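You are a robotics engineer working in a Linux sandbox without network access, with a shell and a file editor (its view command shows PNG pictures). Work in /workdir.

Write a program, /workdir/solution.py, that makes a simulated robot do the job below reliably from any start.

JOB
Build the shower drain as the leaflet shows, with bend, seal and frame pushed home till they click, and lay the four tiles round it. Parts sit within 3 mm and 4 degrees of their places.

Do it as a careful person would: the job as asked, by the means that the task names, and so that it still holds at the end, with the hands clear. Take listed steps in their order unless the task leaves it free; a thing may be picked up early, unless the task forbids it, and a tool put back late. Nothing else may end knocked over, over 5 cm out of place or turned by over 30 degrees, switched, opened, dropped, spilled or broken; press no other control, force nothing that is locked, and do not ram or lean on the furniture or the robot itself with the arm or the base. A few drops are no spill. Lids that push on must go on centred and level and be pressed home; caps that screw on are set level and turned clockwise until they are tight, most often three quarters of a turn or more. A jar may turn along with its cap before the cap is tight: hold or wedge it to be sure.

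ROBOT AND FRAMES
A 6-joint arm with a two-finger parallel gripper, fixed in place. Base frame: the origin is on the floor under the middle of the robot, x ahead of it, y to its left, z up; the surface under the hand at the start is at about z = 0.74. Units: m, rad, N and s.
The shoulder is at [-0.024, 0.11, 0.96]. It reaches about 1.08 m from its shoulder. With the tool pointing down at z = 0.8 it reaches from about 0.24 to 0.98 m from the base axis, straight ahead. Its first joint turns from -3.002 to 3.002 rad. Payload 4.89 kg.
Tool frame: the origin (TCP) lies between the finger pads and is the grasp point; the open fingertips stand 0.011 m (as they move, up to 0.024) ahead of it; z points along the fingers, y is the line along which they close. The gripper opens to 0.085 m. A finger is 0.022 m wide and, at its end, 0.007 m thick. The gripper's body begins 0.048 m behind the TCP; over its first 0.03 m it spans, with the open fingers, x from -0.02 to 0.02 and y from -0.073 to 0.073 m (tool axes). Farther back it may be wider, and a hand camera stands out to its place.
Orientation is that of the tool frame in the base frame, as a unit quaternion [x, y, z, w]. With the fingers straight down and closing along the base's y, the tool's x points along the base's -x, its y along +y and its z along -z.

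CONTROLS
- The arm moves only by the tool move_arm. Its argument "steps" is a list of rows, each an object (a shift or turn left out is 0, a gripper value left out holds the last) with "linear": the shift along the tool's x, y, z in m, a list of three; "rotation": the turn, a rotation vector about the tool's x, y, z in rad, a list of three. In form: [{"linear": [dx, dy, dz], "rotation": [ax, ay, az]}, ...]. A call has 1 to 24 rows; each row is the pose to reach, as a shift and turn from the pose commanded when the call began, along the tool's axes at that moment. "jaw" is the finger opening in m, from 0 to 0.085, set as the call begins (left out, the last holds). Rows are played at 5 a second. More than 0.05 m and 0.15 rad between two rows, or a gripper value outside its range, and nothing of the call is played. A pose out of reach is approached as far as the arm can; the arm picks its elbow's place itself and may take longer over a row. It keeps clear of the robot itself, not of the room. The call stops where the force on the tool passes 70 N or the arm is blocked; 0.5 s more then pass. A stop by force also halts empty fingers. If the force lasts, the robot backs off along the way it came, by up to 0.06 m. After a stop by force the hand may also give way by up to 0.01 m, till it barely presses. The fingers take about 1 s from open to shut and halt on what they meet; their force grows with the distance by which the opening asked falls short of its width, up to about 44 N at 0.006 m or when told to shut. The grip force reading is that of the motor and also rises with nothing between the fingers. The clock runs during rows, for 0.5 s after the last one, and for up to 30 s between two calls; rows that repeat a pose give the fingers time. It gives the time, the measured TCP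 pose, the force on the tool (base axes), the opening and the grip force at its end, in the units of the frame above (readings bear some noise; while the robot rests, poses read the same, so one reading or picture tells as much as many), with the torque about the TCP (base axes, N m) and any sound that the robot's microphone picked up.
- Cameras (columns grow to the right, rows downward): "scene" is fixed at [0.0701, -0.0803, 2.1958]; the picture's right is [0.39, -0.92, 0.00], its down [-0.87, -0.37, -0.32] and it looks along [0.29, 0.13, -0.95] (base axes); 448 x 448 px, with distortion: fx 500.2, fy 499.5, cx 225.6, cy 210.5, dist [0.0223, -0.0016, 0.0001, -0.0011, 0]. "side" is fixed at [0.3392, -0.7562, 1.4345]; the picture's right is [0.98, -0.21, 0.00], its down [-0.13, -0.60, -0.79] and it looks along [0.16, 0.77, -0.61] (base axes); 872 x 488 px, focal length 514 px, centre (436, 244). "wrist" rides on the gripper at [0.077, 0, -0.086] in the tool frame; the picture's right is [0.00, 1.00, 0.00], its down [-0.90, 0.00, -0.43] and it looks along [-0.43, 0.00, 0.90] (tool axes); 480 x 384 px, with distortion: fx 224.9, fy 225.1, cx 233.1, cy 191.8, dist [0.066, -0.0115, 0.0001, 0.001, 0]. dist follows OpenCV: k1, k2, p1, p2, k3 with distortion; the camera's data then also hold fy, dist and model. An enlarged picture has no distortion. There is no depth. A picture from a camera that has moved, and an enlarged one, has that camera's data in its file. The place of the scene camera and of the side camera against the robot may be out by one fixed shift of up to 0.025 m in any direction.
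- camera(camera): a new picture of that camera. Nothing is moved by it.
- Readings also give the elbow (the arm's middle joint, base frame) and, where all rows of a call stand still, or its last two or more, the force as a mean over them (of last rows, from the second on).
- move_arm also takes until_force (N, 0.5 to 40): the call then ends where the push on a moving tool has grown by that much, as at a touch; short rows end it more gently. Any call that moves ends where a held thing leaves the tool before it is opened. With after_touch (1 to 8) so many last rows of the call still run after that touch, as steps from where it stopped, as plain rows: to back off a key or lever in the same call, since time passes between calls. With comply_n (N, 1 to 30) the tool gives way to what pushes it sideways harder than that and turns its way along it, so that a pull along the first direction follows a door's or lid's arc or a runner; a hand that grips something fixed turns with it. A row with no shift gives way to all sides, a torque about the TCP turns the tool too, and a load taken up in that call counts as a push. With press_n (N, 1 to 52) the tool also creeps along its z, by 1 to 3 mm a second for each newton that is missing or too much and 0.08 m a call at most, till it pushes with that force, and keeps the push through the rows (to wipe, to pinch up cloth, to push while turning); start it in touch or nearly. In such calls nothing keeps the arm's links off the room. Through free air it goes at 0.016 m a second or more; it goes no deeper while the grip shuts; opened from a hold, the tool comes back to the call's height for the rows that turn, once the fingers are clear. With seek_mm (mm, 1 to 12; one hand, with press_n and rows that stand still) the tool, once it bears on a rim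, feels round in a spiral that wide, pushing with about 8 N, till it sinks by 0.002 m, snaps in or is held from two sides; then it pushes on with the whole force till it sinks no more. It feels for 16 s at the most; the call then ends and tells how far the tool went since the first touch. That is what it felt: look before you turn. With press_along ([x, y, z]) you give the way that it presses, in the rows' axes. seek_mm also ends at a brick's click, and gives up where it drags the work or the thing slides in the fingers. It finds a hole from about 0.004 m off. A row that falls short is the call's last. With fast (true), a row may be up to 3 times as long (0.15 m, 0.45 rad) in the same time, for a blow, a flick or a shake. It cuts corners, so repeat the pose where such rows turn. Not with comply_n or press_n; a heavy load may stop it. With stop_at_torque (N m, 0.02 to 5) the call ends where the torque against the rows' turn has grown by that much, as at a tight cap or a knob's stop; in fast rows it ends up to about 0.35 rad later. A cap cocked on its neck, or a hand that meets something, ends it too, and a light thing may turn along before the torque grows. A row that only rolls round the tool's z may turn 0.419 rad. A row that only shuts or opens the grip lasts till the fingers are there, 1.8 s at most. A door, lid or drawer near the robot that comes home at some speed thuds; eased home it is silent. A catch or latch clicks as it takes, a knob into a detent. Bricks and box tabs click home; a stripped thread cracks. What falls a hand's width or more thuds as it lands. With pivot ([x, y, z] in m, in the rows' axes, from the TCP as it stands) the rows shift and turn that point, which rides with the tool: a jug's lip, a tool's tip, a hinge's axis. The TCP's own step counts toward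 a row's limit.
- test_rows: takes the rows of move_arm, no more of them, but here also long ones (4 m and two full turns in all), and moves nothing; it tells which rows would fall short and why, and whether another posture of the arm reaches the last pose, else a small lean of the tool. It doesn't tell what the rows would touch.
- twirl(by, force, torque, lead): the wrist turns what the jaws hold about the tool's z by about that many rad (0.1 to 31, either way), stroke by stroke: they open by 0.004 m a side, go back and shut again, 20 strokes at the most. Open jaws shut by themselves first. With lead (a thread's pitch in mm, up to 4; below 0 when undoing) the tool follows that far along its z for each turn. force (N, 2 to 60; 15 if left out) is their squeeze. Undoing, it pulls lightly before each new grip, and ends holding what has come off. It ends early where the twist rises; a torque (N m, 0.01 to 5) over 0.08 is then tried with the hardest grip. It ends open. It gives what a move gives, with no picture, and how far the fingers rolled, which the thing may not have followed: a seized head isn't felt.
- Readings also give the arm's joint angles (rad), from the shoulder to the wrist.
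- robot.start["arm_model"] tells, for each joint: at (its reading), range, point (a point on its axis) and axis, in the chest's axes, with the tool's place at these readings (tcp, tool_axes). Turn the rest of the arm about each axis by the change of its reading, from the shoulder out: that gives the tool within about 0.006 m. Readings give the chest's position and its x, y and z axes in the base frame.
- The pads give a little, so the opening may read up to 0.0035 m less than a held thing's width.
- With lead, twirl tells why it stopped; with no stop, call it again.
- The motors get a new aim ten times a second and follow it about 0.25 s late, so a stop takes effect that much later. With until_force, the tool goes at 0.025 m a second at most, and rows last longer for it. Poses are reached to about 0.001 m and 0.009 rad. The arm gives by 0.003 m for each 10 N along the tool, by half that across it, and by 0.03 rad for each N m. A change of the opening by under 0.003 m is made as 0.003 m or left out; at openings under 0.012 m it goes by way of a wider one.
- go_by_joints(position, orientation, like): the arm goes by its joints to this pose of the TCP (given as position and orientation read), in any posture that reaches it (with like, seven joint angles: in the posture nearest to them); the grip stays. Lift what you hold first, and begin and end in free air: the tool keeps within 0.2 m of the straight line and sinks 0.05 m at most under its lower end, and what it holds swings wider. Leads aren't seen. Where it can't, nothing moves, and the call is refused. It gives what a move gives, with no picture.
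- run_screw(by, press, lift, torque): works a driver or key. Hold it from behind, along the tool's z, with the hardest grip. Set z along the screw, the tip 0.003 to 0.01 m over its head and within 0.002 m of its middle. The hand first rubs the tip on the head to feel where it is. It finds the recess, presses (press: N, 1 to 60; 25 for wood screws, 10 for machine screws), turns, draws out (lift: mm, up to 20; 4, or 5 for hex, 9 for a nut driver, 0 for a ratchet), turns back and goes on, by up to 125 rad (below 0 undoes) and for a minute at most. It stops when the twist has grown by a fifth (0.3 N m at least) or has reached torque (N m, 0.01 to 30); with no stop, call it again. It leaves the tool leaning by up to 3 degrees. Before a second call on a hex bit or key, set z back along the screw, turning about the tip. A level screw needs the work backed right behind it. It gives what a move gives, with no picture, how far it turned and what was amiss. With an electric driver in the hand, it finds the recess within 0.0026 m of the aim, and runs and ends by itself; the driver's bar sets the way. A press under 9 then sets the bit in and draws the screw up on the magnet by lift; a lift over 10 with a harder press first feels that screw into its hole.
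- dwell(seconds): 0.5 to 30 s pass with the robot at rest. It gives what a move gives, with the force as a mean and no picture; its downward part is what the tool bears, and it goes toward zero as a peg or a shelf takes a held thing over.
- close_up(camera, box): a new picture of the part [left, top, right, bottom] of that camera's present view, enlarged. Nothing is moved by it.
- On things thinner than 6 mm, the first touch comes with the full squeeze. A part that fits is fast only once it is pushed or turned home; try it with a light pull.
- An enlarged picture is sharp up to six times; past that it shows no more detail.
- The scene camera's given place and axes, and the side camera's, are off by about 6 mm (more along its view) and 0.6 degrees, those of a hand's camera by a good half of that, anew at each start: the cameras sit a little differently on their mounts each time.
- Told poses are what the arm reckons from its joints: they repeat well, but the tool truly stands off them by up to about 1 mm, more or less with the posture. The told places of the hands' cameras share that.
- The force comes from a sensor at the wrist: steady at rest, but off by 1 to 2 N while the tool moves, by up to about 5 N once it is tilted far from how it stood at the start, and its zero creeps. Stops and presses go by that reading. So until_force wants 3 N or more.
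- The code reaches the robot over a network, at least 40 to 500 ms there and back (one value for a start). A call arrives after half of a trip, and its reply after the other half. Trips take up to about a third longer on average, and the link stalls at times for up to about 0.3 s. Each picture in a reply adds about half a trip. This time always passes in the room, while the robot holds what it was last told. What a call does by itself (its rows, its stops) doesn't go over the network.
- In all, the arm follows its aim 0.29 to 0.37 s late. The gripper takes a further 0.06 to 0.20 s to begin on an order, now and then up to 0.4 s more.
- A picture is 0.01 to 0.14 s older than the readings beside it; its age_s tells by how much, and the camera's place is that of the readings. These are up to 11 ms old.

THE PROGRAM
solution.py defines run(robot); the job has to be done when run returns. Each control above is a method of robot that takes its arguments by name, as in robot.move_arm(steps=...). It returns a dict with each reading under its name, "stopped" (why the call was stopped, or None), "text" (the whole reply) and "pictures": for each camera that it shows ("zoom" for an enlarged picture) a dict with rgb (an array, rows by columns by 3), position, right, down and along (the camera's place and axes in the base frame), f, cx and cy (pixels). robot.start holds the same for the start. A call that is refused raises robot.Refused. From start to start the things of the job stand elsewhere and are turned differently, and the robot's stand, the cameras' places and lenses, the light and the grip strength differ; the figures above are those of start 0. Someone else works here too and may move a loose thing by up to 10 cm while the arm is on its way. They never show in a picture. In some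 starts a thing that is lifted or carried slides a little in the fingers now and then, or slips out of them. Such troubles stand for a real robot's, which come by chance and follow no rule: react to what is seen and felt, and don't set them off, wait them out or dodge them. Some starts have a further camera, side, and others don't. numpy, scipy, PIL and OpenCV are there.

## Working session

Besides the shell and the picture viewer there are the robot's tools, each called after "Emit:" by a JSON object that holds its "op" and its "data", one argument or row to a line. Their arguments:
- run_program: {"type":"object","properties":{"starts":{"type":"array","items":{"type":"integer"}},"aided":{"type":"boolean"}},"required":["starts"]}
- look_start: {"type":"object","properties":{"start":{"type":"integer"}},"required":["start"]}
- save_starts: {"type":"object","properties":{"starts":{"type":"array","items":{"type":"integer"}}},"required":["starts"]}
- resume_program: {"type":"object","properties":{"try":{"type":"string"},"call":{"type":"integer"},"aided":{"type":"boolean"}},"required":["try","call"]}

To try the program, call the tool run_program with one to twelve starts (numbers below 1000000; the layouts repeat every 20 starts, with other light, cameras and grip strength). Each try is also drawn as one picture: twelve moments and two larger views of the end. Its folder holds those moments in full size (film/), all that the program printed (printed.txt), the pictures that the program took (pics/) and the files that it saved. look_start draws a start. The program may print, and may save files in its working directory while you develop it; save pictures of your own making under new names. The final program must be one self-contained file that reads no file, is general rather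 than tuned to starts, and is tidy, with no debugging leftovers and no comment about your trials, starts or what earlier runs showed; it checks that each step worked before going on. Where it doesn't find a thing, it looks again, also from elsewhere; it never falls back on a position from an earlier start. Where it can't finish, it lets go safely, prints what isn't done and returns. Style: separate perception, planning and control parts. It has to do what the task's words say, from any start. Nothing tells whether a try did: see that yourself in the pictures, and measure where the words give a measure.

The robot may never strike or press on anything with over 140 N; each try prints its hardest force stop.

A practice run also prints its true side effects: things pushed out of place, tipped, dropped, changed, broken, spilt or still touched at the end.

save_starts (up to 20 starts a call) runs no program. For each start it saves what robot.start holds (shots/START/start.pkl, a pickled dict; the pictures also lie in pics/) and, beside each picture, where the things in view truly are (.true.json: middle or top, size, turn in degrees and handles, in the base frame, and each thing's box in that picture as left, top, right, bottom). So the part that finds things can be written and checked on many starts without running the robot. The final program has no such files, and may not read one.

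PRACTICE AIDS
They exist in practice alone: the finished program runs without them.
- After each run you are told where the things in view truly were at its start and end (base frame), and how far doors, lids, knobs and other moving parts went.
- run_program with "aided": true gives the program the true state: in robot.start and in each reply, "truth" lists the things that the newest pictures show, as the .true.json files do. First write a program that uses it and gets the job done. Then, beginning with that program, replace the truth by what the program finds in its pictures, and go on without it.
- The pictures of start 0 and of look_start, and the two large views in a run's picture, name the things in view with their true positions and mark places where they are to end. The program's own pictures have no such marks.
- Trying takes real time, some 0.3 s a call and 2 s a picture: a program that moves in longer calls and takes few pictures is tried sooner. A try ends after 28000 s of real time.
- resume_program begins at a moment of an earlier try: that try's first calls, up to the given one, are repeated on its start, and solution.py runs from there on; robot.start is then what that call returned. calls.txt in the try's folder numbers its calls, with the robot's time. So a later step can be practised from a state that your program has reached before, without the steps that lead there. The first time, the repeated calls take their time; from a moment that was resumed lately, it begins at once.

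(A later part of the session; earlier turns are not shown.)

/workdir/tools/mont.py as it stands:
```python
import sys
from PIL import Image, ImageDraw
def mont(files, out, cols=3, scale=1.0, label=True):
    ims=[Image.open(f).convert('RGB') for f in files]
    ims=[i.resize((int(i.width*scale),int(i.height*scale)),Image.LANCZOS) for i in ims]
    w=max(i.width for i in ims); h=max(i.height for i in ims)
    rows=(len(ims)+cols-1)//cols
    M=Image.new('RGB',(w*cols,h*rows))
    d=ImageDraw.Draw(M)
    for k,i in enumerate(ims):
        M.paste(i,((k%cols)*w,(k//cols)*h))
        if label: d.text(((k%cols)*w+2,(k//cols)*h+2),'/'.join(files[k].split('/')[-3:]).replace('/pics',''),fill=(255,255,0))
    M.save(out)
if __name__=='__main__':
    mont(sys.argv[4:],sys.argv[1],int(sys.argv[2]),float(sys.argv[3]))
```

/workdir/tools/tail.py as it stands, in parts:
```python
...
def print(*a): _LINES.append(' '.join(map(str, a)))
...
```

Emit:
{"op": "run_program", "data": {
  "starts": [210,211,212,213,214,215,216,217,218,219]
}}

```text
start 210: the program ran to its end; ended at 856 s after 400 calls; force stops 0; side effects: none; picture: runs/028_start210/film.png
truly, at the start (base frame, m): trap cup middle [0.416, -0.11, 0.772], turned -115.0 degrees; dip tube middle [0.741, -0.396, 0.761], turned -79.0 degrees; hair sieve middle [0.427, -0.016, 0.746], turned 176.0 degrees; drain grate middle [0.524, -0.484, 0.76], turned -64.0 degrees; blue floor tile middle [0.457, 0.392, 0.745], turned 4.0 degrees; white floor tile middle [0.489, 0.237, 0.745], turned 3.0 degrees; blue floor tile middle [0.491, 0.163, 0.745], turned 0.0 degrees; white floor tile middle [0.523, 0.31, 0.745], turned 2.0 degrees; waste bend middle [0.565, 0.53, 0.765], turned 30.0 degrees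; lip seal middle [0.709, -0.245, 0.746], turned 166.0 degrees; drain frame middle [0.456, -0.323, 0.76], turned -90.0 degrees; shower drain leaflet middle [0.888, -0.027, 0.873], turned -90.0 degrees
truly, at the end (base frame, m): trap cup middle [0.63, -0.023, 0.792], turned -89.0 degrees; dip tube middle [0.63, -0.023, 0.792], turned -51.0 degrees; hair sieve middle [0.63, -0.023, 0.819], turned -169.0 degrees; drain grate middle [0.631, -0.023, 0.83], turned -90.0 degrees; blue floor tile middle [0.552, 0.003, 0.827], turned -90.0 degrees; white floor tile middle [0.604, -0.101, 0.827], turned 0.0 degrees; blue floor tile middle [0.709, -0.049, 0.827], turned -90.0 degrees; white floor tile middle [0.657, 0.055, 0.827], turned 0.0 degrees; waste bend middle [0.648, -0.199, 0.775], turned 124.0 degrees; lip seal middle [0.63, -0.023, 0.816], turned 172.0 degrees; drain frame middle [0.63, -0.023, 0.812], turned 0.0 degrees; shower drain leaflet middle [0.888, -0.027, 0.873], turned -90.0 degrees
truly, parts that move: panel lift winch crank turns from 0 (shut) to 4320 (open) degrees: -0 at the start, -0 to -0 on the way, -0 at the end
grate: it slipped out of the fingers
grate: it slipped out of the fingers
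The drain is built and the tiles are laid.

start 211: the program ran to its end; ended at 561 s after 324 calls; force stops 0; side effects: none; picture: runs/028_start211/film.png
truly, at the start (base frame, m): trap cup middle [0.538, -0.34, 0.772], turned -35.0 degrees; dip tube middle [0.827, -0.398, 0.761], turned -118.0 degrees; hair sieve middle [0.777, -0.294, 0.746], turned 119.0 degrees; drain grate middle [0.671, -0.432, 0.76], turned -91.0 degrees; blue floor tile middle [0.667, 0.443, 0.745], turned 4.0 degrees; white floor tile middle [0.692, 0.269, 0.745], turned 177.0 degrees; blue floor tile middle [0.478, 0.174, 0.745], turned -136.0 degrees; white floor tile middle [0.61, 0.357, 0.745], turned -2.0 degrees; waste bend middle [0.511, 0.502, 0.765], turned 31.0 degrees; lip seal middle [0.638, -0.22, 0.746], turned -65.0 degrees; drain frame middle [0.509, -0.039, 0.76], turned -169.0 degrees
truly, at the end (base frame, m): trap cup middle [0.731, 0.027, 0.792], turned -1.0 degrees; dip tube middle [0.73, 0.027, 0.792], turned -93.0 degrees; hair sieve middle [0.729, 0.027, 0.819], turned 150.0 degrees; drain grate middle [0.731, 0.026, 0.83], turned -91.0 degrees; blue floor tile middle [0.652, 0.053, 0.827], turned -90.0 degrees; white floor tile middle [0.704, -0.051, 0.827], turned 180.0 degrees; blue floor tile middle [0.809, 0.0, 0.827], turned -90.0 degrees; white floor tile middle [0.756, 0.105, 0.827], turned 0.0 degrees; waste bend middle [0.748, -0.149, 0.776], turned 178.0 degrees; lip seal middle [0.73, 0.027, 0.816], turned -40.0 degrees; drain frame middle [0.73, 0.027, 0.812], turned 179.0 degrees; shower drain leaflet middle [0.983, -0.097, 0.873], turned -93.0 degrees
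The drain is built and the tiles are laid.

start 212: the program ran to its end; ended at 784 s after 349 calls; force stops 0; side effects: none; picture: runs/028_start212/film.png
truly, at the start (base frame, m): trap cup middle [0.661, -0.324, 0.772], turned -6.0 degrees; dip tube middle [0.709, -0.42, 0.761], turned -46.0 degrees; hair sieve middle [0.641, -0.226, 0.746], turned -4.0 degrees; drain grate middle [0.555, -0.452, 0.76], turned -88.0 degrees; blue floor tile middle [0.745, 0.342, 0.745], turned 89.0 degrees; white floor tile middle [0.573, 0.293, 0.745], turned 28.0 degrees; blue floor tile middle [0.418, 0.125, 0.745], turned 176.0 degrees; white floor tile middle [0.594, 0.159, 0.745], turned -161.0 degrees; waste bend middle [0.642, 0.5, 0.765], turned 68.0 degrees; lip seal middle [0.42, -0.122, 0.746], turned -3.0 degrees; drain frame middle [0.535, -0.335, 0.76], turned -90.0 degrees; shower drain leaflet middle [0.951, -0.039, 0.873], turned -93.0 degrees
truly, at the end (base frame, m): trap cup middle [0.68, -0.023, 0.793], turned 24.0 degrees; dip tube middle [0.68, -0.023, 0.792], turned -12.0 degrees; hair sieve middle [0.68, -0.023, 0.819], turned 11.0 degrees; drain grate middle [0.681, -0.023, 0.83], turned -89.0 degrees; blue floor tile middle [0.758, -0.049, 0.827], turned 90.0 degrees; white floor tile middle [0.653, -0.101, 0.827], turned 0.0 degrees; blue floor tile middle [0.602, 0.004, 0.827], turned 90.0 degrees; white floor tile middle [0.706, 0.056, 0.827], turned -180.0 degrees; waste bend middle [0.698, -0.199, 0.776], turned 179.0 degrees; lip seal middle [0.68, -0.023, 0.816], turned 14.0 degrees; drain frame middle [0.68, -0.023, 0.812], turned 1.0 degrees; shower drain leaflet middle [0.951, -0.039, 0.873], turned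 -93.0 degrees
truly, parts that move: panel lift winch crank turns from 0 (shut) to 4320 (open) degrees: -0 at the start, -0 to -0 on the way, -0 at the end
The drain is built and the tiles are laid.

start 213: the program ran to its end; ended at 806 s after 437 calls; force stops 0; side effects: none; picture: runs/028_start213/film.png
truly, at the start (base frame, m): trap cup middle [0.854, -0.286, 0.772], turned 97.0 degrees; dip tube middle [0.746, -0.509, 0.761], turned 67.0 degrees; hair sieve middle [0.753, -0.223, 0.746], turned -155.0 degrees; drain grate middle [0.499, -0.337, 0.76], turned -107.0 degrees; blue floor tile middle [0.64, 0.357, 0.745], turned -8.0 degrees; white floor tile middle [0.657, 0.25, 0.745], turned 6.0 degrees; blue floor tile middle [0.523, 0.09, 0.745], turned -29.0 degrees; white floor tile middle [0.812, 0.276, 0.745], turned -105.0 degrees; waste bend middle [0.659, 0.486, 0.765], turned 28.0 degrees; lip seal middle [0.55, -0.032, 0.746], turned -97.0 degrees; drain frame middle [0.507, -0.167, 0.76], turned -57.0 degrees; grate rest middle [0.499, -0.337, 0.749], turned -107.0 degrees
truly, at the end (base frame, m): trap cup middle [0.779, -0.023, 0.793], turned 113.0 degrees; dip tube middle [0.78, -0.023, 0.792], turned 95.0 degrees; hair sieve middle [0.78, -0.023, 0.819], turned -150.0 degrees; drain grate middle [0.781, -0.023, 0.83], turned -90.0 degrees; blue floor tile middle [0.858, -0.05, 0.827], turned -90.0 degrees; white floor tile middle [0.753, -0.101, 0.827], turned 0.0 degrees; blue floor tile middle [0.702, 0.004, 0.827], turned -90.0 degrees; white floor tile middle [0.807, 0.055, 0.827], turned 0.0 degrees; waste bend middle [0.798, -0.199, 0.776], turned 2.0 degrees; lip seal middle [0.78, -0.023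, 0.816], turned -95.0 degrees; drain frame middle [0.78, -0.023, 0.812], turned 0.0 degrees; shower drain leaflet middle [1.045, 0.005, 0.873], turned -92.0 degrees
bend: it slipped out of the fingers
grate: it slipped out of the fingers
blue tile: it slipped out of the fingers
white tile: it slipped out of the fingers
The drain is built and the tiles are laid.

start 214: the program ran to its end; ended at 692 s after 393 calls; force stops 0; side effects: none; picture: runs/028_start214/film.png
truly, at the start (base frame, m): trap cup middle [0.678, -0.33, 0.772], turned 97.0 degrees; dip tube middle [0.367, -0.263, 0.761], turned -82.0 degrees; hair sieve middle [0.746, -0.227, 0.746], turned -92.0 degrees; drain grate middle [0.496, -0.476, 0.76], turned -75.0 degrees; blue floor tile middle [0.361, 0.362, 0.745], turned -123.0 degrees; white floor tile middle [0.494, 0.227, 0.745], turned 11.0 degrees; blue floor tile middle [0.374, 0.113, 0.745], turned -8.0 degrees; white floor tile middle [0.633, 0.2, 0.745], turned -95.0 degrees; waste bend middle [0.545, 0.441, 0.765], turned 81.0 degrees; lip seal middle [0.419, -0.009, 0.746], turned -1.0 degrees; drain frame middle [0.535, -0.277, 0.76], turned -21.0 degrees; shower drain leaflet middle [0.898, 0.102, 0.873], turned -88.0 degrees
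truly, at the end (base frame, m): trap cup middle [0.63, -0.022, 0.792], turned 123.0 degrees; dip tube middle [0.63, -0.023, 0.792], turned -36.0 degrees; hair sieve middle [0.631, -0.023, 0.819], turned -90.0 degrees; drain grate middle [0.63, -0.023, 0.83], turned -90.0 degrees; blue floor tile middle [0.708, -0.05, 0.827], turned 90.0 degrees; white floor tile middle [0.603, -0.102, 0.827], turned 0.0 degrees; blue floor tile middle [0.552, 0.003, 0.827], turned -90.0 degrees; white floor tile middle [0.656, 0.055, 0.827], turned 0.0 degrees; waste bend middle [0.648, -0.199, 0.776], turned 79.0 degrees; lip seal middle [0.63, -0.023, 0.816], turned 0.0 degrees; drain frame middle [0.63, -0.023, 0.812], turned 0.0 degrees; shower drain leaflet middle [0.898, 0.102, 0.873], turned -88.0 degrees
truly, parts that move: panel lift winch crank turns from 0 (shut) to 4320 (open) degrees: -0 at the start, -0 to -0 on the way, -0 at the end
grate: it slipped out of the fingers
blue tile: it slipped out of the fingers
white tile: it slipped out of the fingers
The drain is built and the tiles are laid.

start 215: the program ran to its end; ended at 750 s after 383 calls; force stops 0; side effects: none; picture: runs/028_start215/film.png
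truly, at the start (base frame, m): trap cup middle [0.606, -0.334, 0.772], turned -7.0 degrees; dip tube middle [0.824, -0.448, 0.761], turned -172.0 degrees; hair sieve middle [0.81, -0.293, 0.746], turned -84.0 degrees; drain grate middle [0.608, -0.445, 0.76], turned -103.0 degrees; blue floor tile middle [0.491, 0.403, 0.745], turned -177.0 degrees; white floor tile middle [0.728, 0.173, 0.745], turned 23.0 degrees; blue floor tile middle [0.521, 0.199, 0.745], turned -19.0 degrees; white floor tile middle [0.613, 0.31, 0.745], turned -18.0 degrees; waste bend middle [0.643, 0.497, 0.765], turned 39.0 degrees; lip seal middle [0.493, -0.232, 0.746], turned 65.0 degrees; drain frame middle [0.47, -0.026, 0.76], turned 127.0 degrees
truly, at the end (base frame, m): trap cup middle [0.73, -0.023, 0.793], turned 20.0 degrees; dip tube middle [0.73, -0.023, 0.792], turned -152.0 degrees; hair sieve middle [0.73, -0.023, 0.819], turned -68.0 degrees; drain grate middle [0.731, -0.024, 0.83], turned -90.0 degrees; blue floor tile middle [0.652, 0.004, 0.827], turned -90.0 degrees; white floor tile middle [0.756, 0.055, 0.827], turned 0.0 degrees; blue floor tile middle [0.809, -0.048, 0.827], turned -90.0 degrees; white floor tile middle [0.703, -0.101, 0.827], turned 0.0 degrees; waste bend middle [0.748, -0.199, 0.776], turned 177.0 degrees; lip seal middle [0.73, -0.023, 0.816], turned 97.0 degrees; drain frame middle [0.73, -0.023, 0.812], turned -180.0 degrees; shower drain leaflet middle [0.986, 0.006, 0.873], turned -88.0 degrees
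truly, parts that move: panel lift winch crank turns from 0 (shut) to 4320 (open) degrees: -0 at the start, -0 to -0 on the way, -0 at the end
frame: the fingers met something on their way down
blue tile: it slipped out of the fingers
The drain is built and the tiles are laid.

start 216: the program ran to its end; ended at 756 s after 378 calls; force stops 0; side effects: none; picture: runs/028_start216/film.png
truly, at the start (base frame, m): trap cup middle [0.818, -0.128, 0.772], turned -6.0 degrees; dip tube middle [0.664, -0.248, 0.761], turned -172.0 degrees; hair sieve middle [0.408, -0.267, 0.746], turned 61.0 degrees; drain grate middle [0.606, -0.379, 0.76], turned -111.0 degrees; blue floor tile middle [0.527, 0.494, 0.745], turned -2.0 degrees; white floor tile middle [0.621, 0.284, 0.745], turned 24.0 degrees; blue floor tile middle [0.502, 0.127, 0.745], turned -129.0 degrees; white floor tile middle [0.563, 0.399, 0.745], turned -177.0 degrees; waste bend middle [0.736, 0.549, 0.765], turned 40.0 degrees; lip seal middle [0.505, -0.078, 0.746], turned 52.0 degrees; drain frame middle [0.659, -0.129, 0.76], turned -91.0 degrees
truly, at the end (base frame, m): trap cup middle [0.73, 0.077, 0.793], turned 13.0 degrees; dip tube middle [0.73, 0.078, 0.792], turned -138.0 degrees; hair sieve middle [0.731, 0.077, 0.819], turned 106.0 degrees; drain grate middle [0.731, 0.077, 0.83], turned -88.0 degrees; blue floor tile middle [0.809, 0.051, 0.827], turned -90.0 degrees; white floor tile middle [0.704, -0.002, 0.827], turned 0.0 degrees; blue floor tile middle [0.651, 0.104, 0.827], turned -90.0 degrees; white floor tile middle [0.757, 0.156, 0.827], turned -180.0 degrees; waste bend middle [0.748, -0.099, 0.776], turned 177.0 degrees; lip seal middle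 [0.73, 0.077, 0.816], turned 68.0 degrees; drain frame middle [0.73, 0.077, 0.812], turned -88.0 degrees; shower drain leaflet middle [0.993, 0.089, 0.873], turned -86.0 degrees
truly, parts that move: panel lift winch crank turns from 0 (shut) to 4320 (open) degrees: -0 at the start, -0 to -0 on the way, -0 at the end
frame: the fingers closed to 0 mm, not 24 mm
The drain is built and the tiles are laid.

start 217: the program ran to its end; ended at 636 s after 354 calls; force stops 0; side effects: none; picture: runs/028_start217/film.png
truly, at the start (base frame, m): trap cup middle [0.626, -0.397, 0.772], turned 31.0 degrees; dip tube middle [0.708, -0.163, 0.761], turned -4.0 degrees; hair sieve middle [0.391, -0.267, 0.746], turned -118.0 degrees; drain grate middle [0.472, -0.441, 0.76], turned -66.0 degrees; blue floor tile middle [0.432, 0.457, 0.745], turned 180.0 degrees; white floor tile middle [0.512, 0.27, 0.745], turned 6.0 degrees; blue floor tile middle [0.336, 0.029, 0.745], turned -174.0 degrees; white floor tile middle [0.451, 0.371, 0.745], turned -2.0 degrees; waste bend middle [0.503, 0.572, 0.765], turned 35.0 degrees; lip seal middle [0.374, -0.064, 0.746], turned -2.0 degrees; drain frame middle [0.542, -0.275, 0.76], turned 175.0 degrees
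truly, at the end (base frame, m): trap cup middle [0.631, 0.027, 0.792], turned 61.0 degrees; dip tube middle [0.63, 0.027, 0.792], turned 16.0 degrees; hair sieve middle [0.631, 0.027, 0.819], turned -73.0 degrees; drain grate middle [0.631, 0.026, 0.83], turned -88.0 degrees; blue floor tile middle [0.709, 0.0, 0.827], turned 90.0 degrees; white floor tile middle [0.657, 0.106, 0.827], turned 0.0 degrees; blue floor tile middle [0.551, 0.054, 0.827], turned -90.0 degrees; white floor tile middle [0.603, -0.052, 0.827], turned 0.0 degrees; waste bend middle [0.648, -0.149, 0.776], turned -151.0 degrees; lip seal middle [0.63, 0.027, 0.816], turned 25.0 degrees; drain frame middle [0.63, 0.027, 0.812], turned -178.0 degrees; shower drain leaflet middle [0.884, -0.011, 0.873], turned -91.0 degrees
truly, parts that move: panel lift winch crank turns from 0 (shut) to 4320 (open) degrees: -0 at the start, -0 to -0 on the way, -0 at the end
grate: it slipped out of the fingers
The drain is built and the tiles are laid.

start 218: the program ran to its end; ended at 760 s after 344 calls; force stops 0; side effects: none; picture: runs/028_start218/film.png
truly, at the start (base frame, m): trap cup middle [0.517, -0.136, 0.772], turned -47.0 degrees; dip tube middle [0.711, -0.369, 0.761], turned 80.0 degrees; hair sieve middle [0.835, -0.282, 0.746], turned 38.0 degrees; drain grate middle [0.629, -0.5, 0.76], turned -88.0 degrees; blue floor tile middle [0.413, 0.458, 0.745], turned -85.0 degrees; white floor tile middle [0.55, 0.187, 0.745], turned -23.0 degrees; blue floor tile middle [0.761, 0.252, 0.745], turned 92.0 degrees; white floor tile middle [0.534, 0.322, 0.745], turned 11.0 degrees; waste bend middle [0.567, 0.513, 0.765], turned 71.0 degrees; lip seal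 middle [0.511, 0.003, 0.746], turned -88.0 degrees; drain frame middle [0.567, -0.324, 0.76], turned -96.0 degrees; grate rest middle [0.629, -0.5, 0.749], turned -88.0 degrees; rose cover middle [0.568, -0.595, 0.745], turned -90.0 degrees; mortise lock middle [0.669, -0.695, 0.771], turned -90.0 degrees
truly, at the end (base frame, m): trap cup middle [0.73, -0.023, 0.792], turned -32.0 degrees; dip tube middle [0.73, -0.023, 0.792], turned 112.0 degrees; hair sieve middle [0.73, -0.023, 0.819], turned 54.0 degrees; drain grate middle [0.73, -0.024, 0.83], turned -92.0 degrees; blue floor tile middle [0.808, -0.05, 0.827], turned -91.0 degrees; white floor tile middle [0.757, 0.056, 0.827], turned 0.0 degrees; blue floor tile middle [0.652, 0.004, 0.827], turned 90.0 degrees; white floor tile middle [0.704, -0.102, 0.827], turned 0.0 degrees; waste bend middle [0.747, -0.199, 0.776], turned 177.0 degrees; lip seal middle [0.73, -0.023, 0.816], turned -87.0 degrees; drain frame middle [0.73, -0.023, 0.812], turned -92.0 degrees; shower drain leaflet middle [1.008, 0.052, 0.873], turned -92.0 degrees
truly, parts that move: panel lift winch crank turns from 0 (shut) to 4320 (open) degrees: -0 at the start, -0 to -0 on the way, -0 at the end
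frame: the fingers met something on their way down
The drain is built and the tiles are laid.

start 219: the program ran to its end; ended at 800 s after 364 calls; force stops 0; side effects: none; picture: runs/028_start219/film.png
truly, at the start (base frame, m): trap cup middle [0.827, -0.196, 0.772], turned -143.0 degrees; dip tube middle [0.474, -0.123, 0.761], turned 122.0 degrees; hair sieve middle [0.705, -0.358, 0.746], turned 98.0 degrees; drain grate middle [0.548, -0.345, 0.76], turned -106.0 degrees; blue floor tile middle [0.837, 0.476, 0.745], turned 179.0 degrees; white floor tile middle [0.671, 0.294, 0.745], turned -1.0 degrees; blue floor tile middle [0.589, 0.19, 0.745], turned 33.0 degrees; white floor tile middle [0.652, 0.401, 0.745], turned 1.0 degrees; waste bend middle [0.591, 0.55, 0.765], turned 77.0 degrees; lip seal middle [0.537, 0.001, 0.746], turned 159.0 degrees; drain frame middle [0.666, -0.182, 0.76], turned -78.0 degrees
truly, at the end (base frame, m): trap cup middle [0.78, 0.028, 0.792], turned -118.0 degrees; dip tube middle [0.779, 0.027, 0.792], turned 150.0 degrees; hair sieve middle [0.78, 0.028, 0.819], turned 130.0 degrees; drain grate middle [0.781, 0.027, 0.83], turned -90.0 degrees; blue floor tile middle [0.702, 0.054, 0.827], turned 90.0 degrees; white floor tile middle [0.754, -0.051, 0.827], turned 0.0 degrees; blue floor tile middle [0.858, 0.001, 0.827], turned 90.0 degrees; white floor tile middle [0.807, 0.105, 0.827], turned 0.0 degrees; waste bend middle [0.798, -0.149, 0.776], turned -151.0 degrees; lip seal middle [0.78, 0.027, 0.816], turned 160.0 degrees; drain frame middle [0.78, 0.027, 0.812], turned 0.0 degrees; shower drain leaflet middle [1.03, 0.006, 0.873], turned -90.0 degrees
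truly, parts that move: panel lift winch crank turns from 0 (shut) to 4320 (open) degrees: -0 at the start, -0 to -0 on the way, -0 at the end
bend: the fingers closed to 0 mm, not 10 mm
The drain is built and the tiles are laid.
```

```bash
cd /workdir
cat > tmp/m28.py <<'E'
import numpy as np
# centre | cup tube sieve grate(yaw) bend seal frame(yaw) | tiles (x,y,yaw)
D={
210:((630,-23),[(630,-23,792),(630,-23,792),(630,-23,819),(631,-23,830),(648,-199,775),(630,-23,816),(630,-23,812)],(-90,0),[(552,3,-90),(709,-49,-90)],[(604,-101,0),(657,55,0)]),
211:((730,27),[(731,27,792),(730,27,792),(729,27,819),(731,26,830),(748,-149,776),(730,27,816),(730,27,812)],(-91,179),[(652,53,-90),(809,0,-90)],[(704,-51,180),(756,105,0)]),
212:((680,-23),[(680,-23,793),(680,-23,792),(680,-23,819),(681,-23,830),(698,-199,776),(680,-23,816),(680,-23,812)],(-89,1),[(758,-49,90),(602,4,90)],[(653,-101,0),(706,56,-180)]),
213:((780,-23),[(779,-23,793),(780,-23,792),(780,-23,819),(781,-23,830),(798,-199,776),(780,-23,816),(780,-23,812)],(-90,0),[(858,-50,-90),(702,4,-90)],[(753,-101,0),(807,55,0)]),
214:((630,-23),[(630,-22,792),(630,-23,792),(631,-23,819),(630,-23,830),(648,-199,776),(630,-23,816),(630,-23,812)],(-90,0),[(708,-50,90),(552,3,-90)],[(603,-102,0),(656,55,0)]),
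215:((730,-23),[(730,-23,793),(730,-23,792),(730,-23,819),(731,-24,830),(748,-199,776),(730,-23,816),(730,-23,812)],(-90,-180),[(652,4,-90),(809,-48,-90)],[(756,55,0),(703,-101,0)]),
216:((730,77),[(730,77,793),(730,78,792),(731,77,819),(731,77,830),(748,-99,776),(730,77,816),(730,77,812)],(-88,-88),[(809,51,-90),(651,104,-90)],[(704,-2,0),(757,156,-180)]),
217:((630,27),[(631,27,792),(630,27,792),(631,27,819),(631,26,830),(648,-149,776),(630,27,816),(630,27,812)],(-88,-178),[(709,0,90),(551,54,-90)],[(657,106,0),(603,-52,0)]),
218:((730,-23),[(730,-23,792),(730,-23,792),(730,-23,819),(730,-24,830),(747,-199,776),(730,-23,816),(730,-23,812)],(-92,-92),[(808,-50,-91),(652,4,90)],[(757,56,0),(704,-102,0)]),
219:((780,27),[(780,28,792),(779,27,792),(780,28,819),(781,27,830),(798,-149,776),(780,27,816),(780,27,812)],(-90,0),[(702,54,90),(858,1,90)],[(754,-51,0),(807,105,0)]),
}
N=np.array([(0,0,792.5),(0,0,792),(0,0,819),(0,0,829.5),(17.5,-176,776),(0,0,816),(0,0,812)])
w=lambda a,p:abs((a+p/2)%p-p/2)
for s,(c,P,(g,f),B,W) in D.items():
    d=np.linalg.norm(np.array(P)-(*c,0)-N,axis=1).max()
    t=max(min(np.linalg.norm(np.subtract(x[:2],c)-k*np.array(n)) for k in (1,-1)) for L,n in ((B,(78,-26.5)),(W,(26.5,78))) for x in L)
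    a=max([w(g+90,180),w(f,90)]+[w(x[2]-90,180) for x in B]+[w(x[2],180) for x in W])
    print(s,'drain parts %.1f mm, tiles %.1f mm, turn %d deg'%(d,t,a))
E
python tmp/m28.py; sed -n 1,130p src/40_arm.py; for s in 210 213 214 217; do echo $s; ls runs/028_start$s/pics | grep zoom.png | sed 's/_zoom.png//' | tr '\n' ' '; echo; done
```

```text
210 drain parts 1.1 mm, tiles 1.1 mm, turn 0 deg
211 drain parts 1.5 mm, tiles 1.1 mm, turn 1 deg
212 drain parts 1.1 mm, tiles 1.1 mm, turn 1 deg
213 drain parts 1.1 mm, tiles 0.5 mm, turn 0 deg
214 drain parts 1.1 mm, tiles 1.1 mm, turn 0 deg
215 drain parts 1.5 mm, tiles 1.8 mm, turn 0 deg
216 drain parts 1.1 mm, tiles 1.1 mm, turn 2 deg
217 drain parts 1.5 mm, tiles 1.1 mm, turn 2 deg
218 drain parts 1.1 mm, tiles 1.1 mm, turn 2 deg
219 drain parts 1.1 mm, tiles 0.5 mm, turn 0 deg
# ======================================================================================
# Control
# ======================================================================================

class Arm:
    """Moves the tool to poses in the base frame, and keeps track of its aim and of what it holds."""

    GIVE = 0.0003  # how far the arm yields for each newton
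    DRAG_LAG = np.array([0.0012, 0.0033, 0.0012])  # how far dragging fingertips trail, along the tool's axes

    def __init__(self, robot):
        self.robot = robot
        self.linkage = Linkage(robot.start)
        self.reply = robot.start
        self.aim = self.pose
        self.idle_force = self.force  # what the sensor last read in free air
        self.held_width = None
        self.clicked = self.popped = False

    @property
    def pose(self):
        return shift(*self.reply['position']) @ turn(Rotation.from_quat(self.reply['orientation']).as_rotvec())

    @property
    def opening(self):
        return self.reply['opening']

    @property
    def force(self):
        return np.array(self.reply['ft_force'])

    def holds(self):
        return (self.held_width is not None and self.reply['grip_force'] > 8
                and abs(self.opening - self.held_width) < 0.0045)

    def listen(self, reply):
        """Notes whether a push fit was last heard to take or to come loose."""
        for sound in str(reply.get('heard')).split(', '):
            if sound in ('snap', 'click', 'pop'):
                self.clicked, self.popped = sound != 'pop', sound == 'pop'

    def call(self, poses, **options):
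        """Plays poses in one call; returns why it stopped, or an empty string."""
        rows = [inv(self.aim) @ pose for pose in poses]
        steps = [{'linear': row[:3, 3].tolist(), 'rotation': rotation_vector(row).tolist()} for row in rows]
        try:
            self.reply = self.robot.move_arm(steps=steps, **options)
        except self.robot.Refused as refusal:
            raise Setback(f'a move was refused ({refusal})') from None
        self.listen(self.reply)
        stopped = self.reply['stopped'] or ''
        if 'out of reach' in self.reply['text']:
            self.aim = self.pose
            raise OutOfReach('the arm fell short')
        if "row's line" in stopped:
            fine = [pose for a, b in zip([self.aim] + poses, poses) for pose in self.linkage.way(a, b, 0.0003)]
            self.aim = min(reversed(fine), key=lambda pose: norm(pose[:3, 3] - self.reply['position']))
        else:
            self.aim = self.pose if stopped else poses[-1]
        return stopped

    def move(self, *goals, step=0.045, rest=0, **options):
        """Goes through the goals and rests for some rows; False if until_force ended it."""
        poses = [pose for a, b in zip((self.aim,) + goals, goals) for pose in self.linkage.way(a, b, step)]
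        poses += poses[-1:] * rest
        while poses:
            stopped = self.call(poses[:22], **options)
            if self.held_width is not None and not self.holds():
                self.held_width = None
                raise Setback('it slipped out of the fingers')
            if 'as much as was asked' in stopped:
                return False
            if stopped and 'left the tool' not in stopped:
                raise Setback(f'the arm {stopped}')
            poses = poses[np.argmin([norm(pose - self.aim) for pose in poses[:22]]) if stopped else 22:]
        return True

    def travel(self, *goals, **options):
        """Goes through free air, comes to rest, and trims the reckoned aim by the measured pose."""
        for _ in range(2):
            self.move(*goals, rest=2, **options)
            off = inv(self.aim) @ self.pose
            slip, twist = off[:3, 3], rotation_vector(off)
            astray, askew = norm(slip) > 0.0015, norm(twist) > 0.014
            self.aim = self.aim @ shift(*slip * (1 if astray else 0.25)) @ turn(twist * (1 if askew else 0.25))
            if not (astray or askew):
                break
            goals = goals[-1:]
        self.idle_force = self.force

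    def feel(self, *goals, force=5.0, step=0.004):
        """Goes gently towards the last goal till it touches; returns how much of the way is left."""
        if self.move(*goals, step=step, until_force=force):
            return 0.0
        return norm(goals[-1][:3, 3] - self.aim[:3, 3])

    def bear(self, force):
        """Makes the touching tool bear down with about this force."""
        for _ in range(4):
            missing = force - (self.force[2] - self.idle_force[2])
            if abs(missing) < 1.5:
                break
            self.move(shift(z=-np.clip(0.0004 * missing, -0.003, 0.003)) @ self.aim, rest=2)

    def grip(self, width):
        before = self.opening
        self.call([self.aim], jaw=0.0)
        self.held_width = width
        if not self.holds():
            self.call([self.aim] * 2)
        if not self.holds():
            reached = self.opening
            self.open(before)
            raise Setback(f'the fingers closed to {1000 * reached:.0f} mm, not {1000 * width:.0f} mm')

    def open(self, opening):
        self.held_width = None
        self.call([self.aim], jaw=float(np.clip(opening, 0.0, 0.085)))

    def press(self, way, force, rows=14):
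        """Pushes along a way (base axes), eases off again, and returns the pose that was reached."""
        start = self.aim
        stopped = self.call([start] * rows, press_n=force, press_along=(way @ start[:3, :3]).tolist())
        reached = shift(*way * (way @ (self.pose - start)[:3, 3])) @ start
        if not stopped:
            self.aim = shift(*way * self.GIVE * max(-self.force @ way, 0.0)) @ reached
        self.call(self.linkage.way(self.aim, shift(*-0.002 * way) @ reached, 0.008))
        return reached


210
057 076 086 090 101 103 106 115 122 124 135 137 139 148 155 157 168 171 173 182 189 191 193 202 208 211 213 221 228 230 232 244 246 248 250 252 264 266 268 271 273 275 278 280 282 284 286 296 304 306 308 317 329 332 342 344 346 355 367 370 372 380 393 395 397 405 418 420 422 424 426 428 430 432 435 437 439 441 443 445 
213
055 071 085 087 089 092 094 097 106 111 121 124 126 135 142 144 155 157 160 169 176 178 194 196 206 208 211 219 226 228 230 239 245 247 250 258 265 267 269 280 282 284 286 288 297 305 307 309 319 321 323 325 327 337 349 351 354 362 375 377 387 389 392 401 403 405 407 409 418 430 432 435 443 455 457 460 462 464 466 468 470 472 474 476 478 480 482 
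214
054 064 069 080 083 085 095 102 104 116 118 120 129 136 138 154 157 168 170 173 181 188 190 192 201 208 210 212 221 227 229 231 243 245 247 250 252 260 269 271 273 282 294 296 299 309 311 313 315 318 326 339 341 343 354 356 358 361 363 371 384 386 388 396 409 411 413 415 417 419 421 423 425 427 430 432 434 436 
217
054 071 082 087 098 100 102 112 118 121 131 133 136 145 152 154 164 166 170 179 185 187 190 198 205 207 209 218 224 227 229 241 243 245 247 249 258 266 268 270 279 292 294 296 305 318 320 322 331 343 345 348 356 369 371 373 375 377 379 381 383 385 388 390 392 394 396 
```

View /workdir/runs/028_start213/film.png

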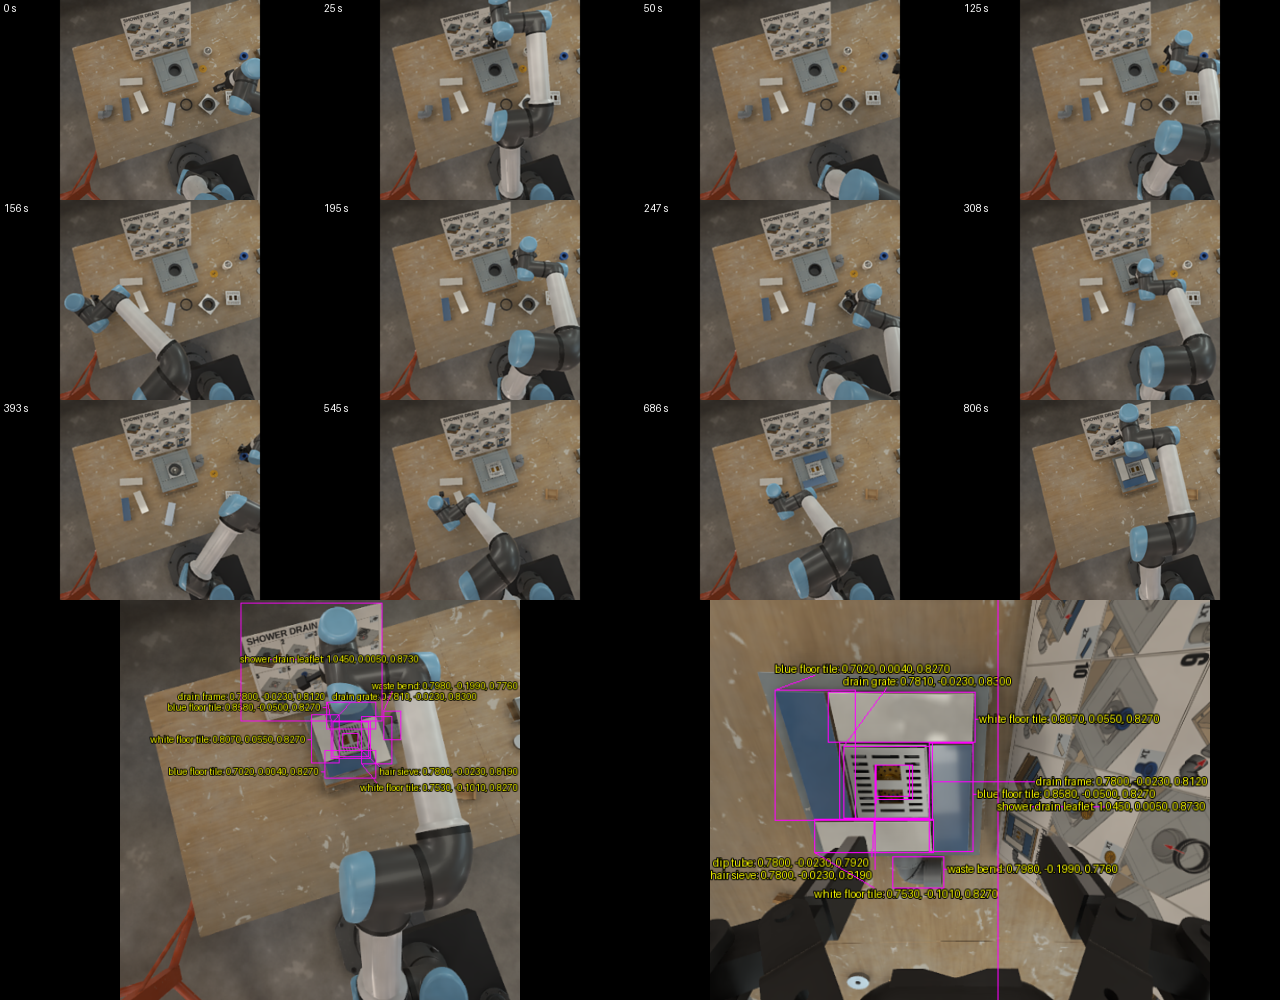

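```bash
cd /workdir && f(){ s=$1; shift; for n in "$@"; do echo runs/028_start$s/pics/${n}_zoom.png; done; }; python tools/mont.py tmp/a.png 6 0.66 $(f 210 232 244 246 250 252 264  266 271 278 286 296 304) $(f 213 269 280 282 286 288 297) $(f 214 231 243 245 250 252 260) $(f 217 229 241 243 247 249 258)
```

```text
(no output)
```

View /workdir/tmp/a.png

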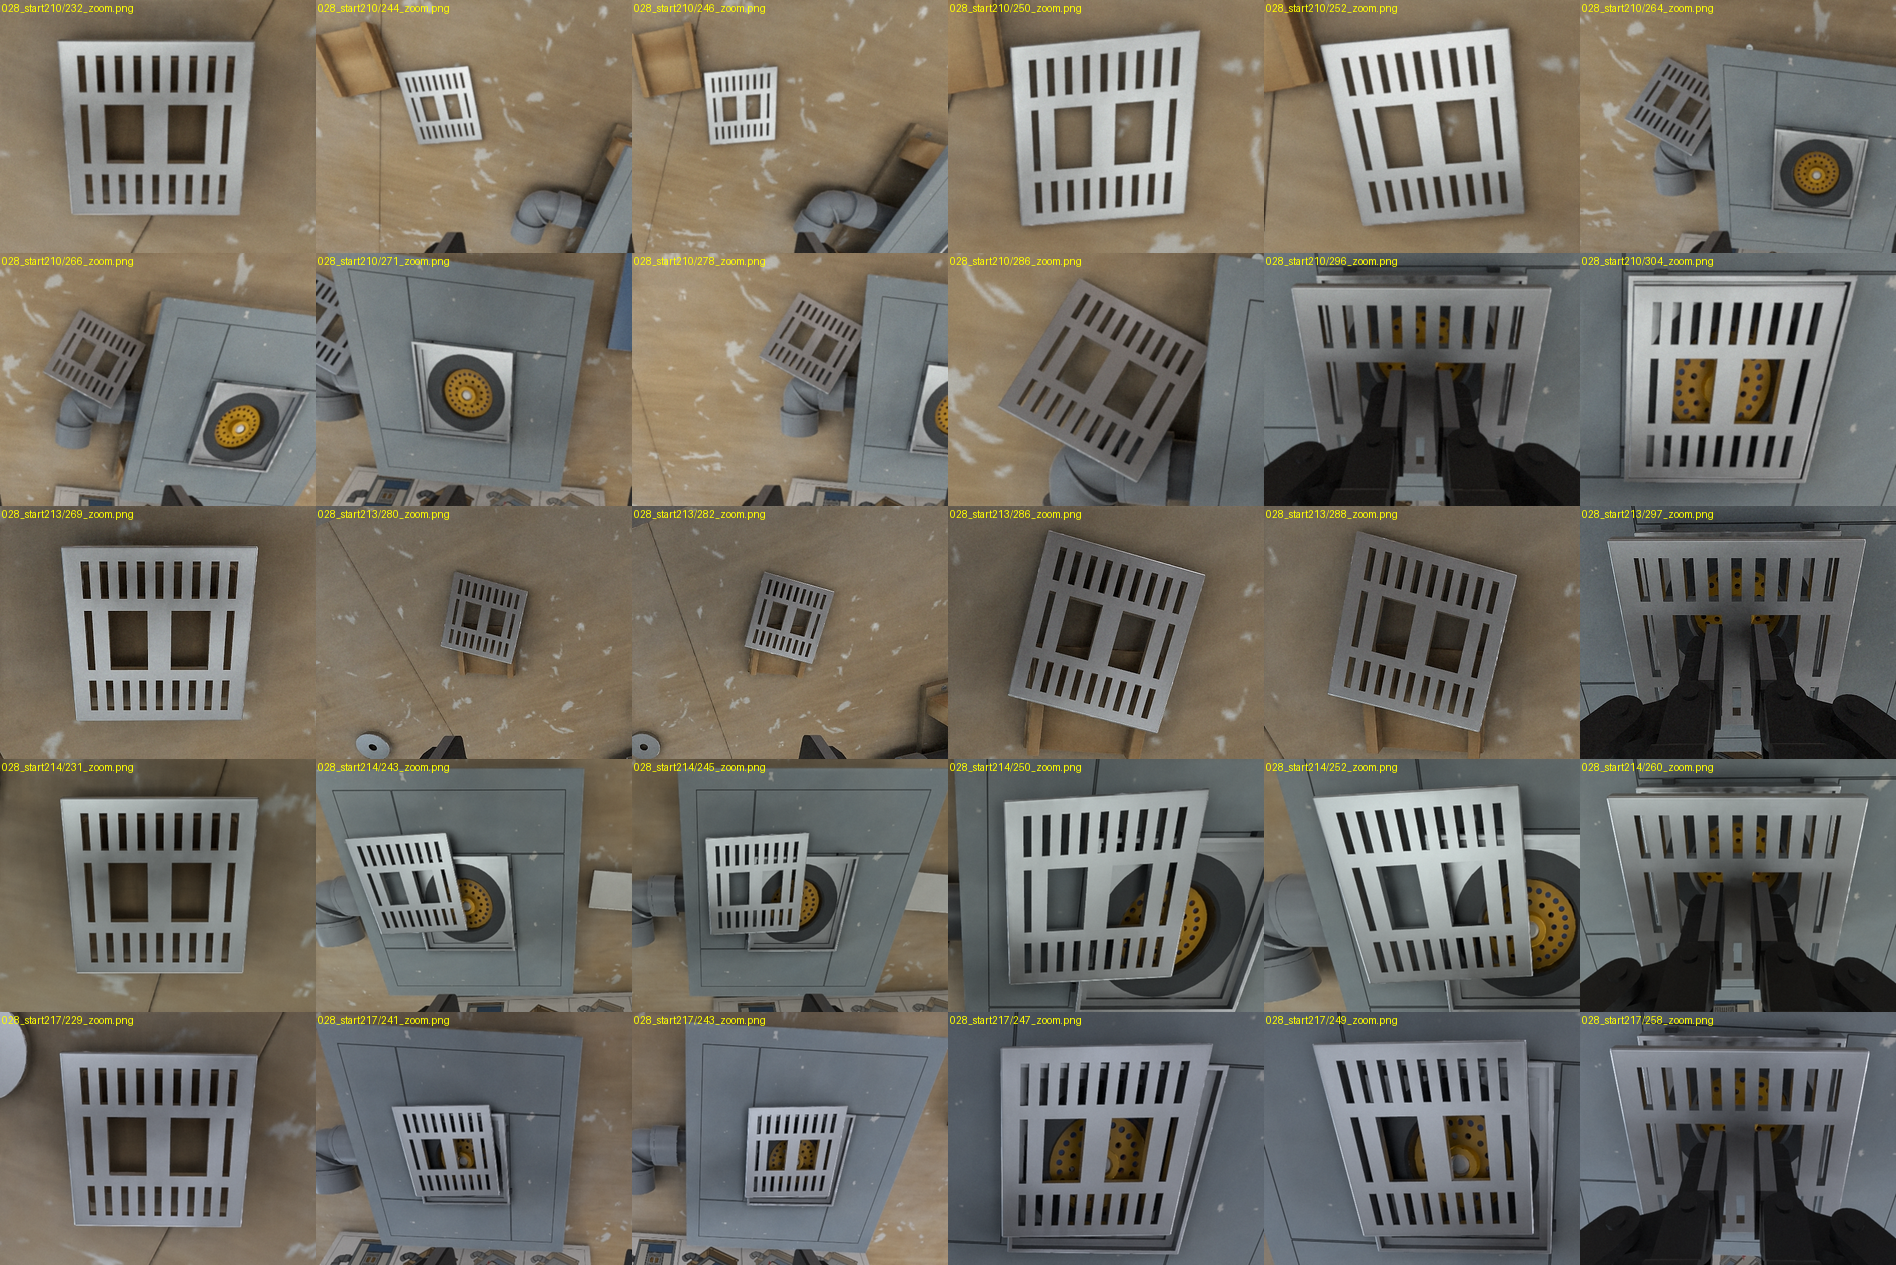

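```bash
cd /workdir && md5sum solution.py
```

```text
60967e418098e62566f81b68794a5d4f  solution.py
```

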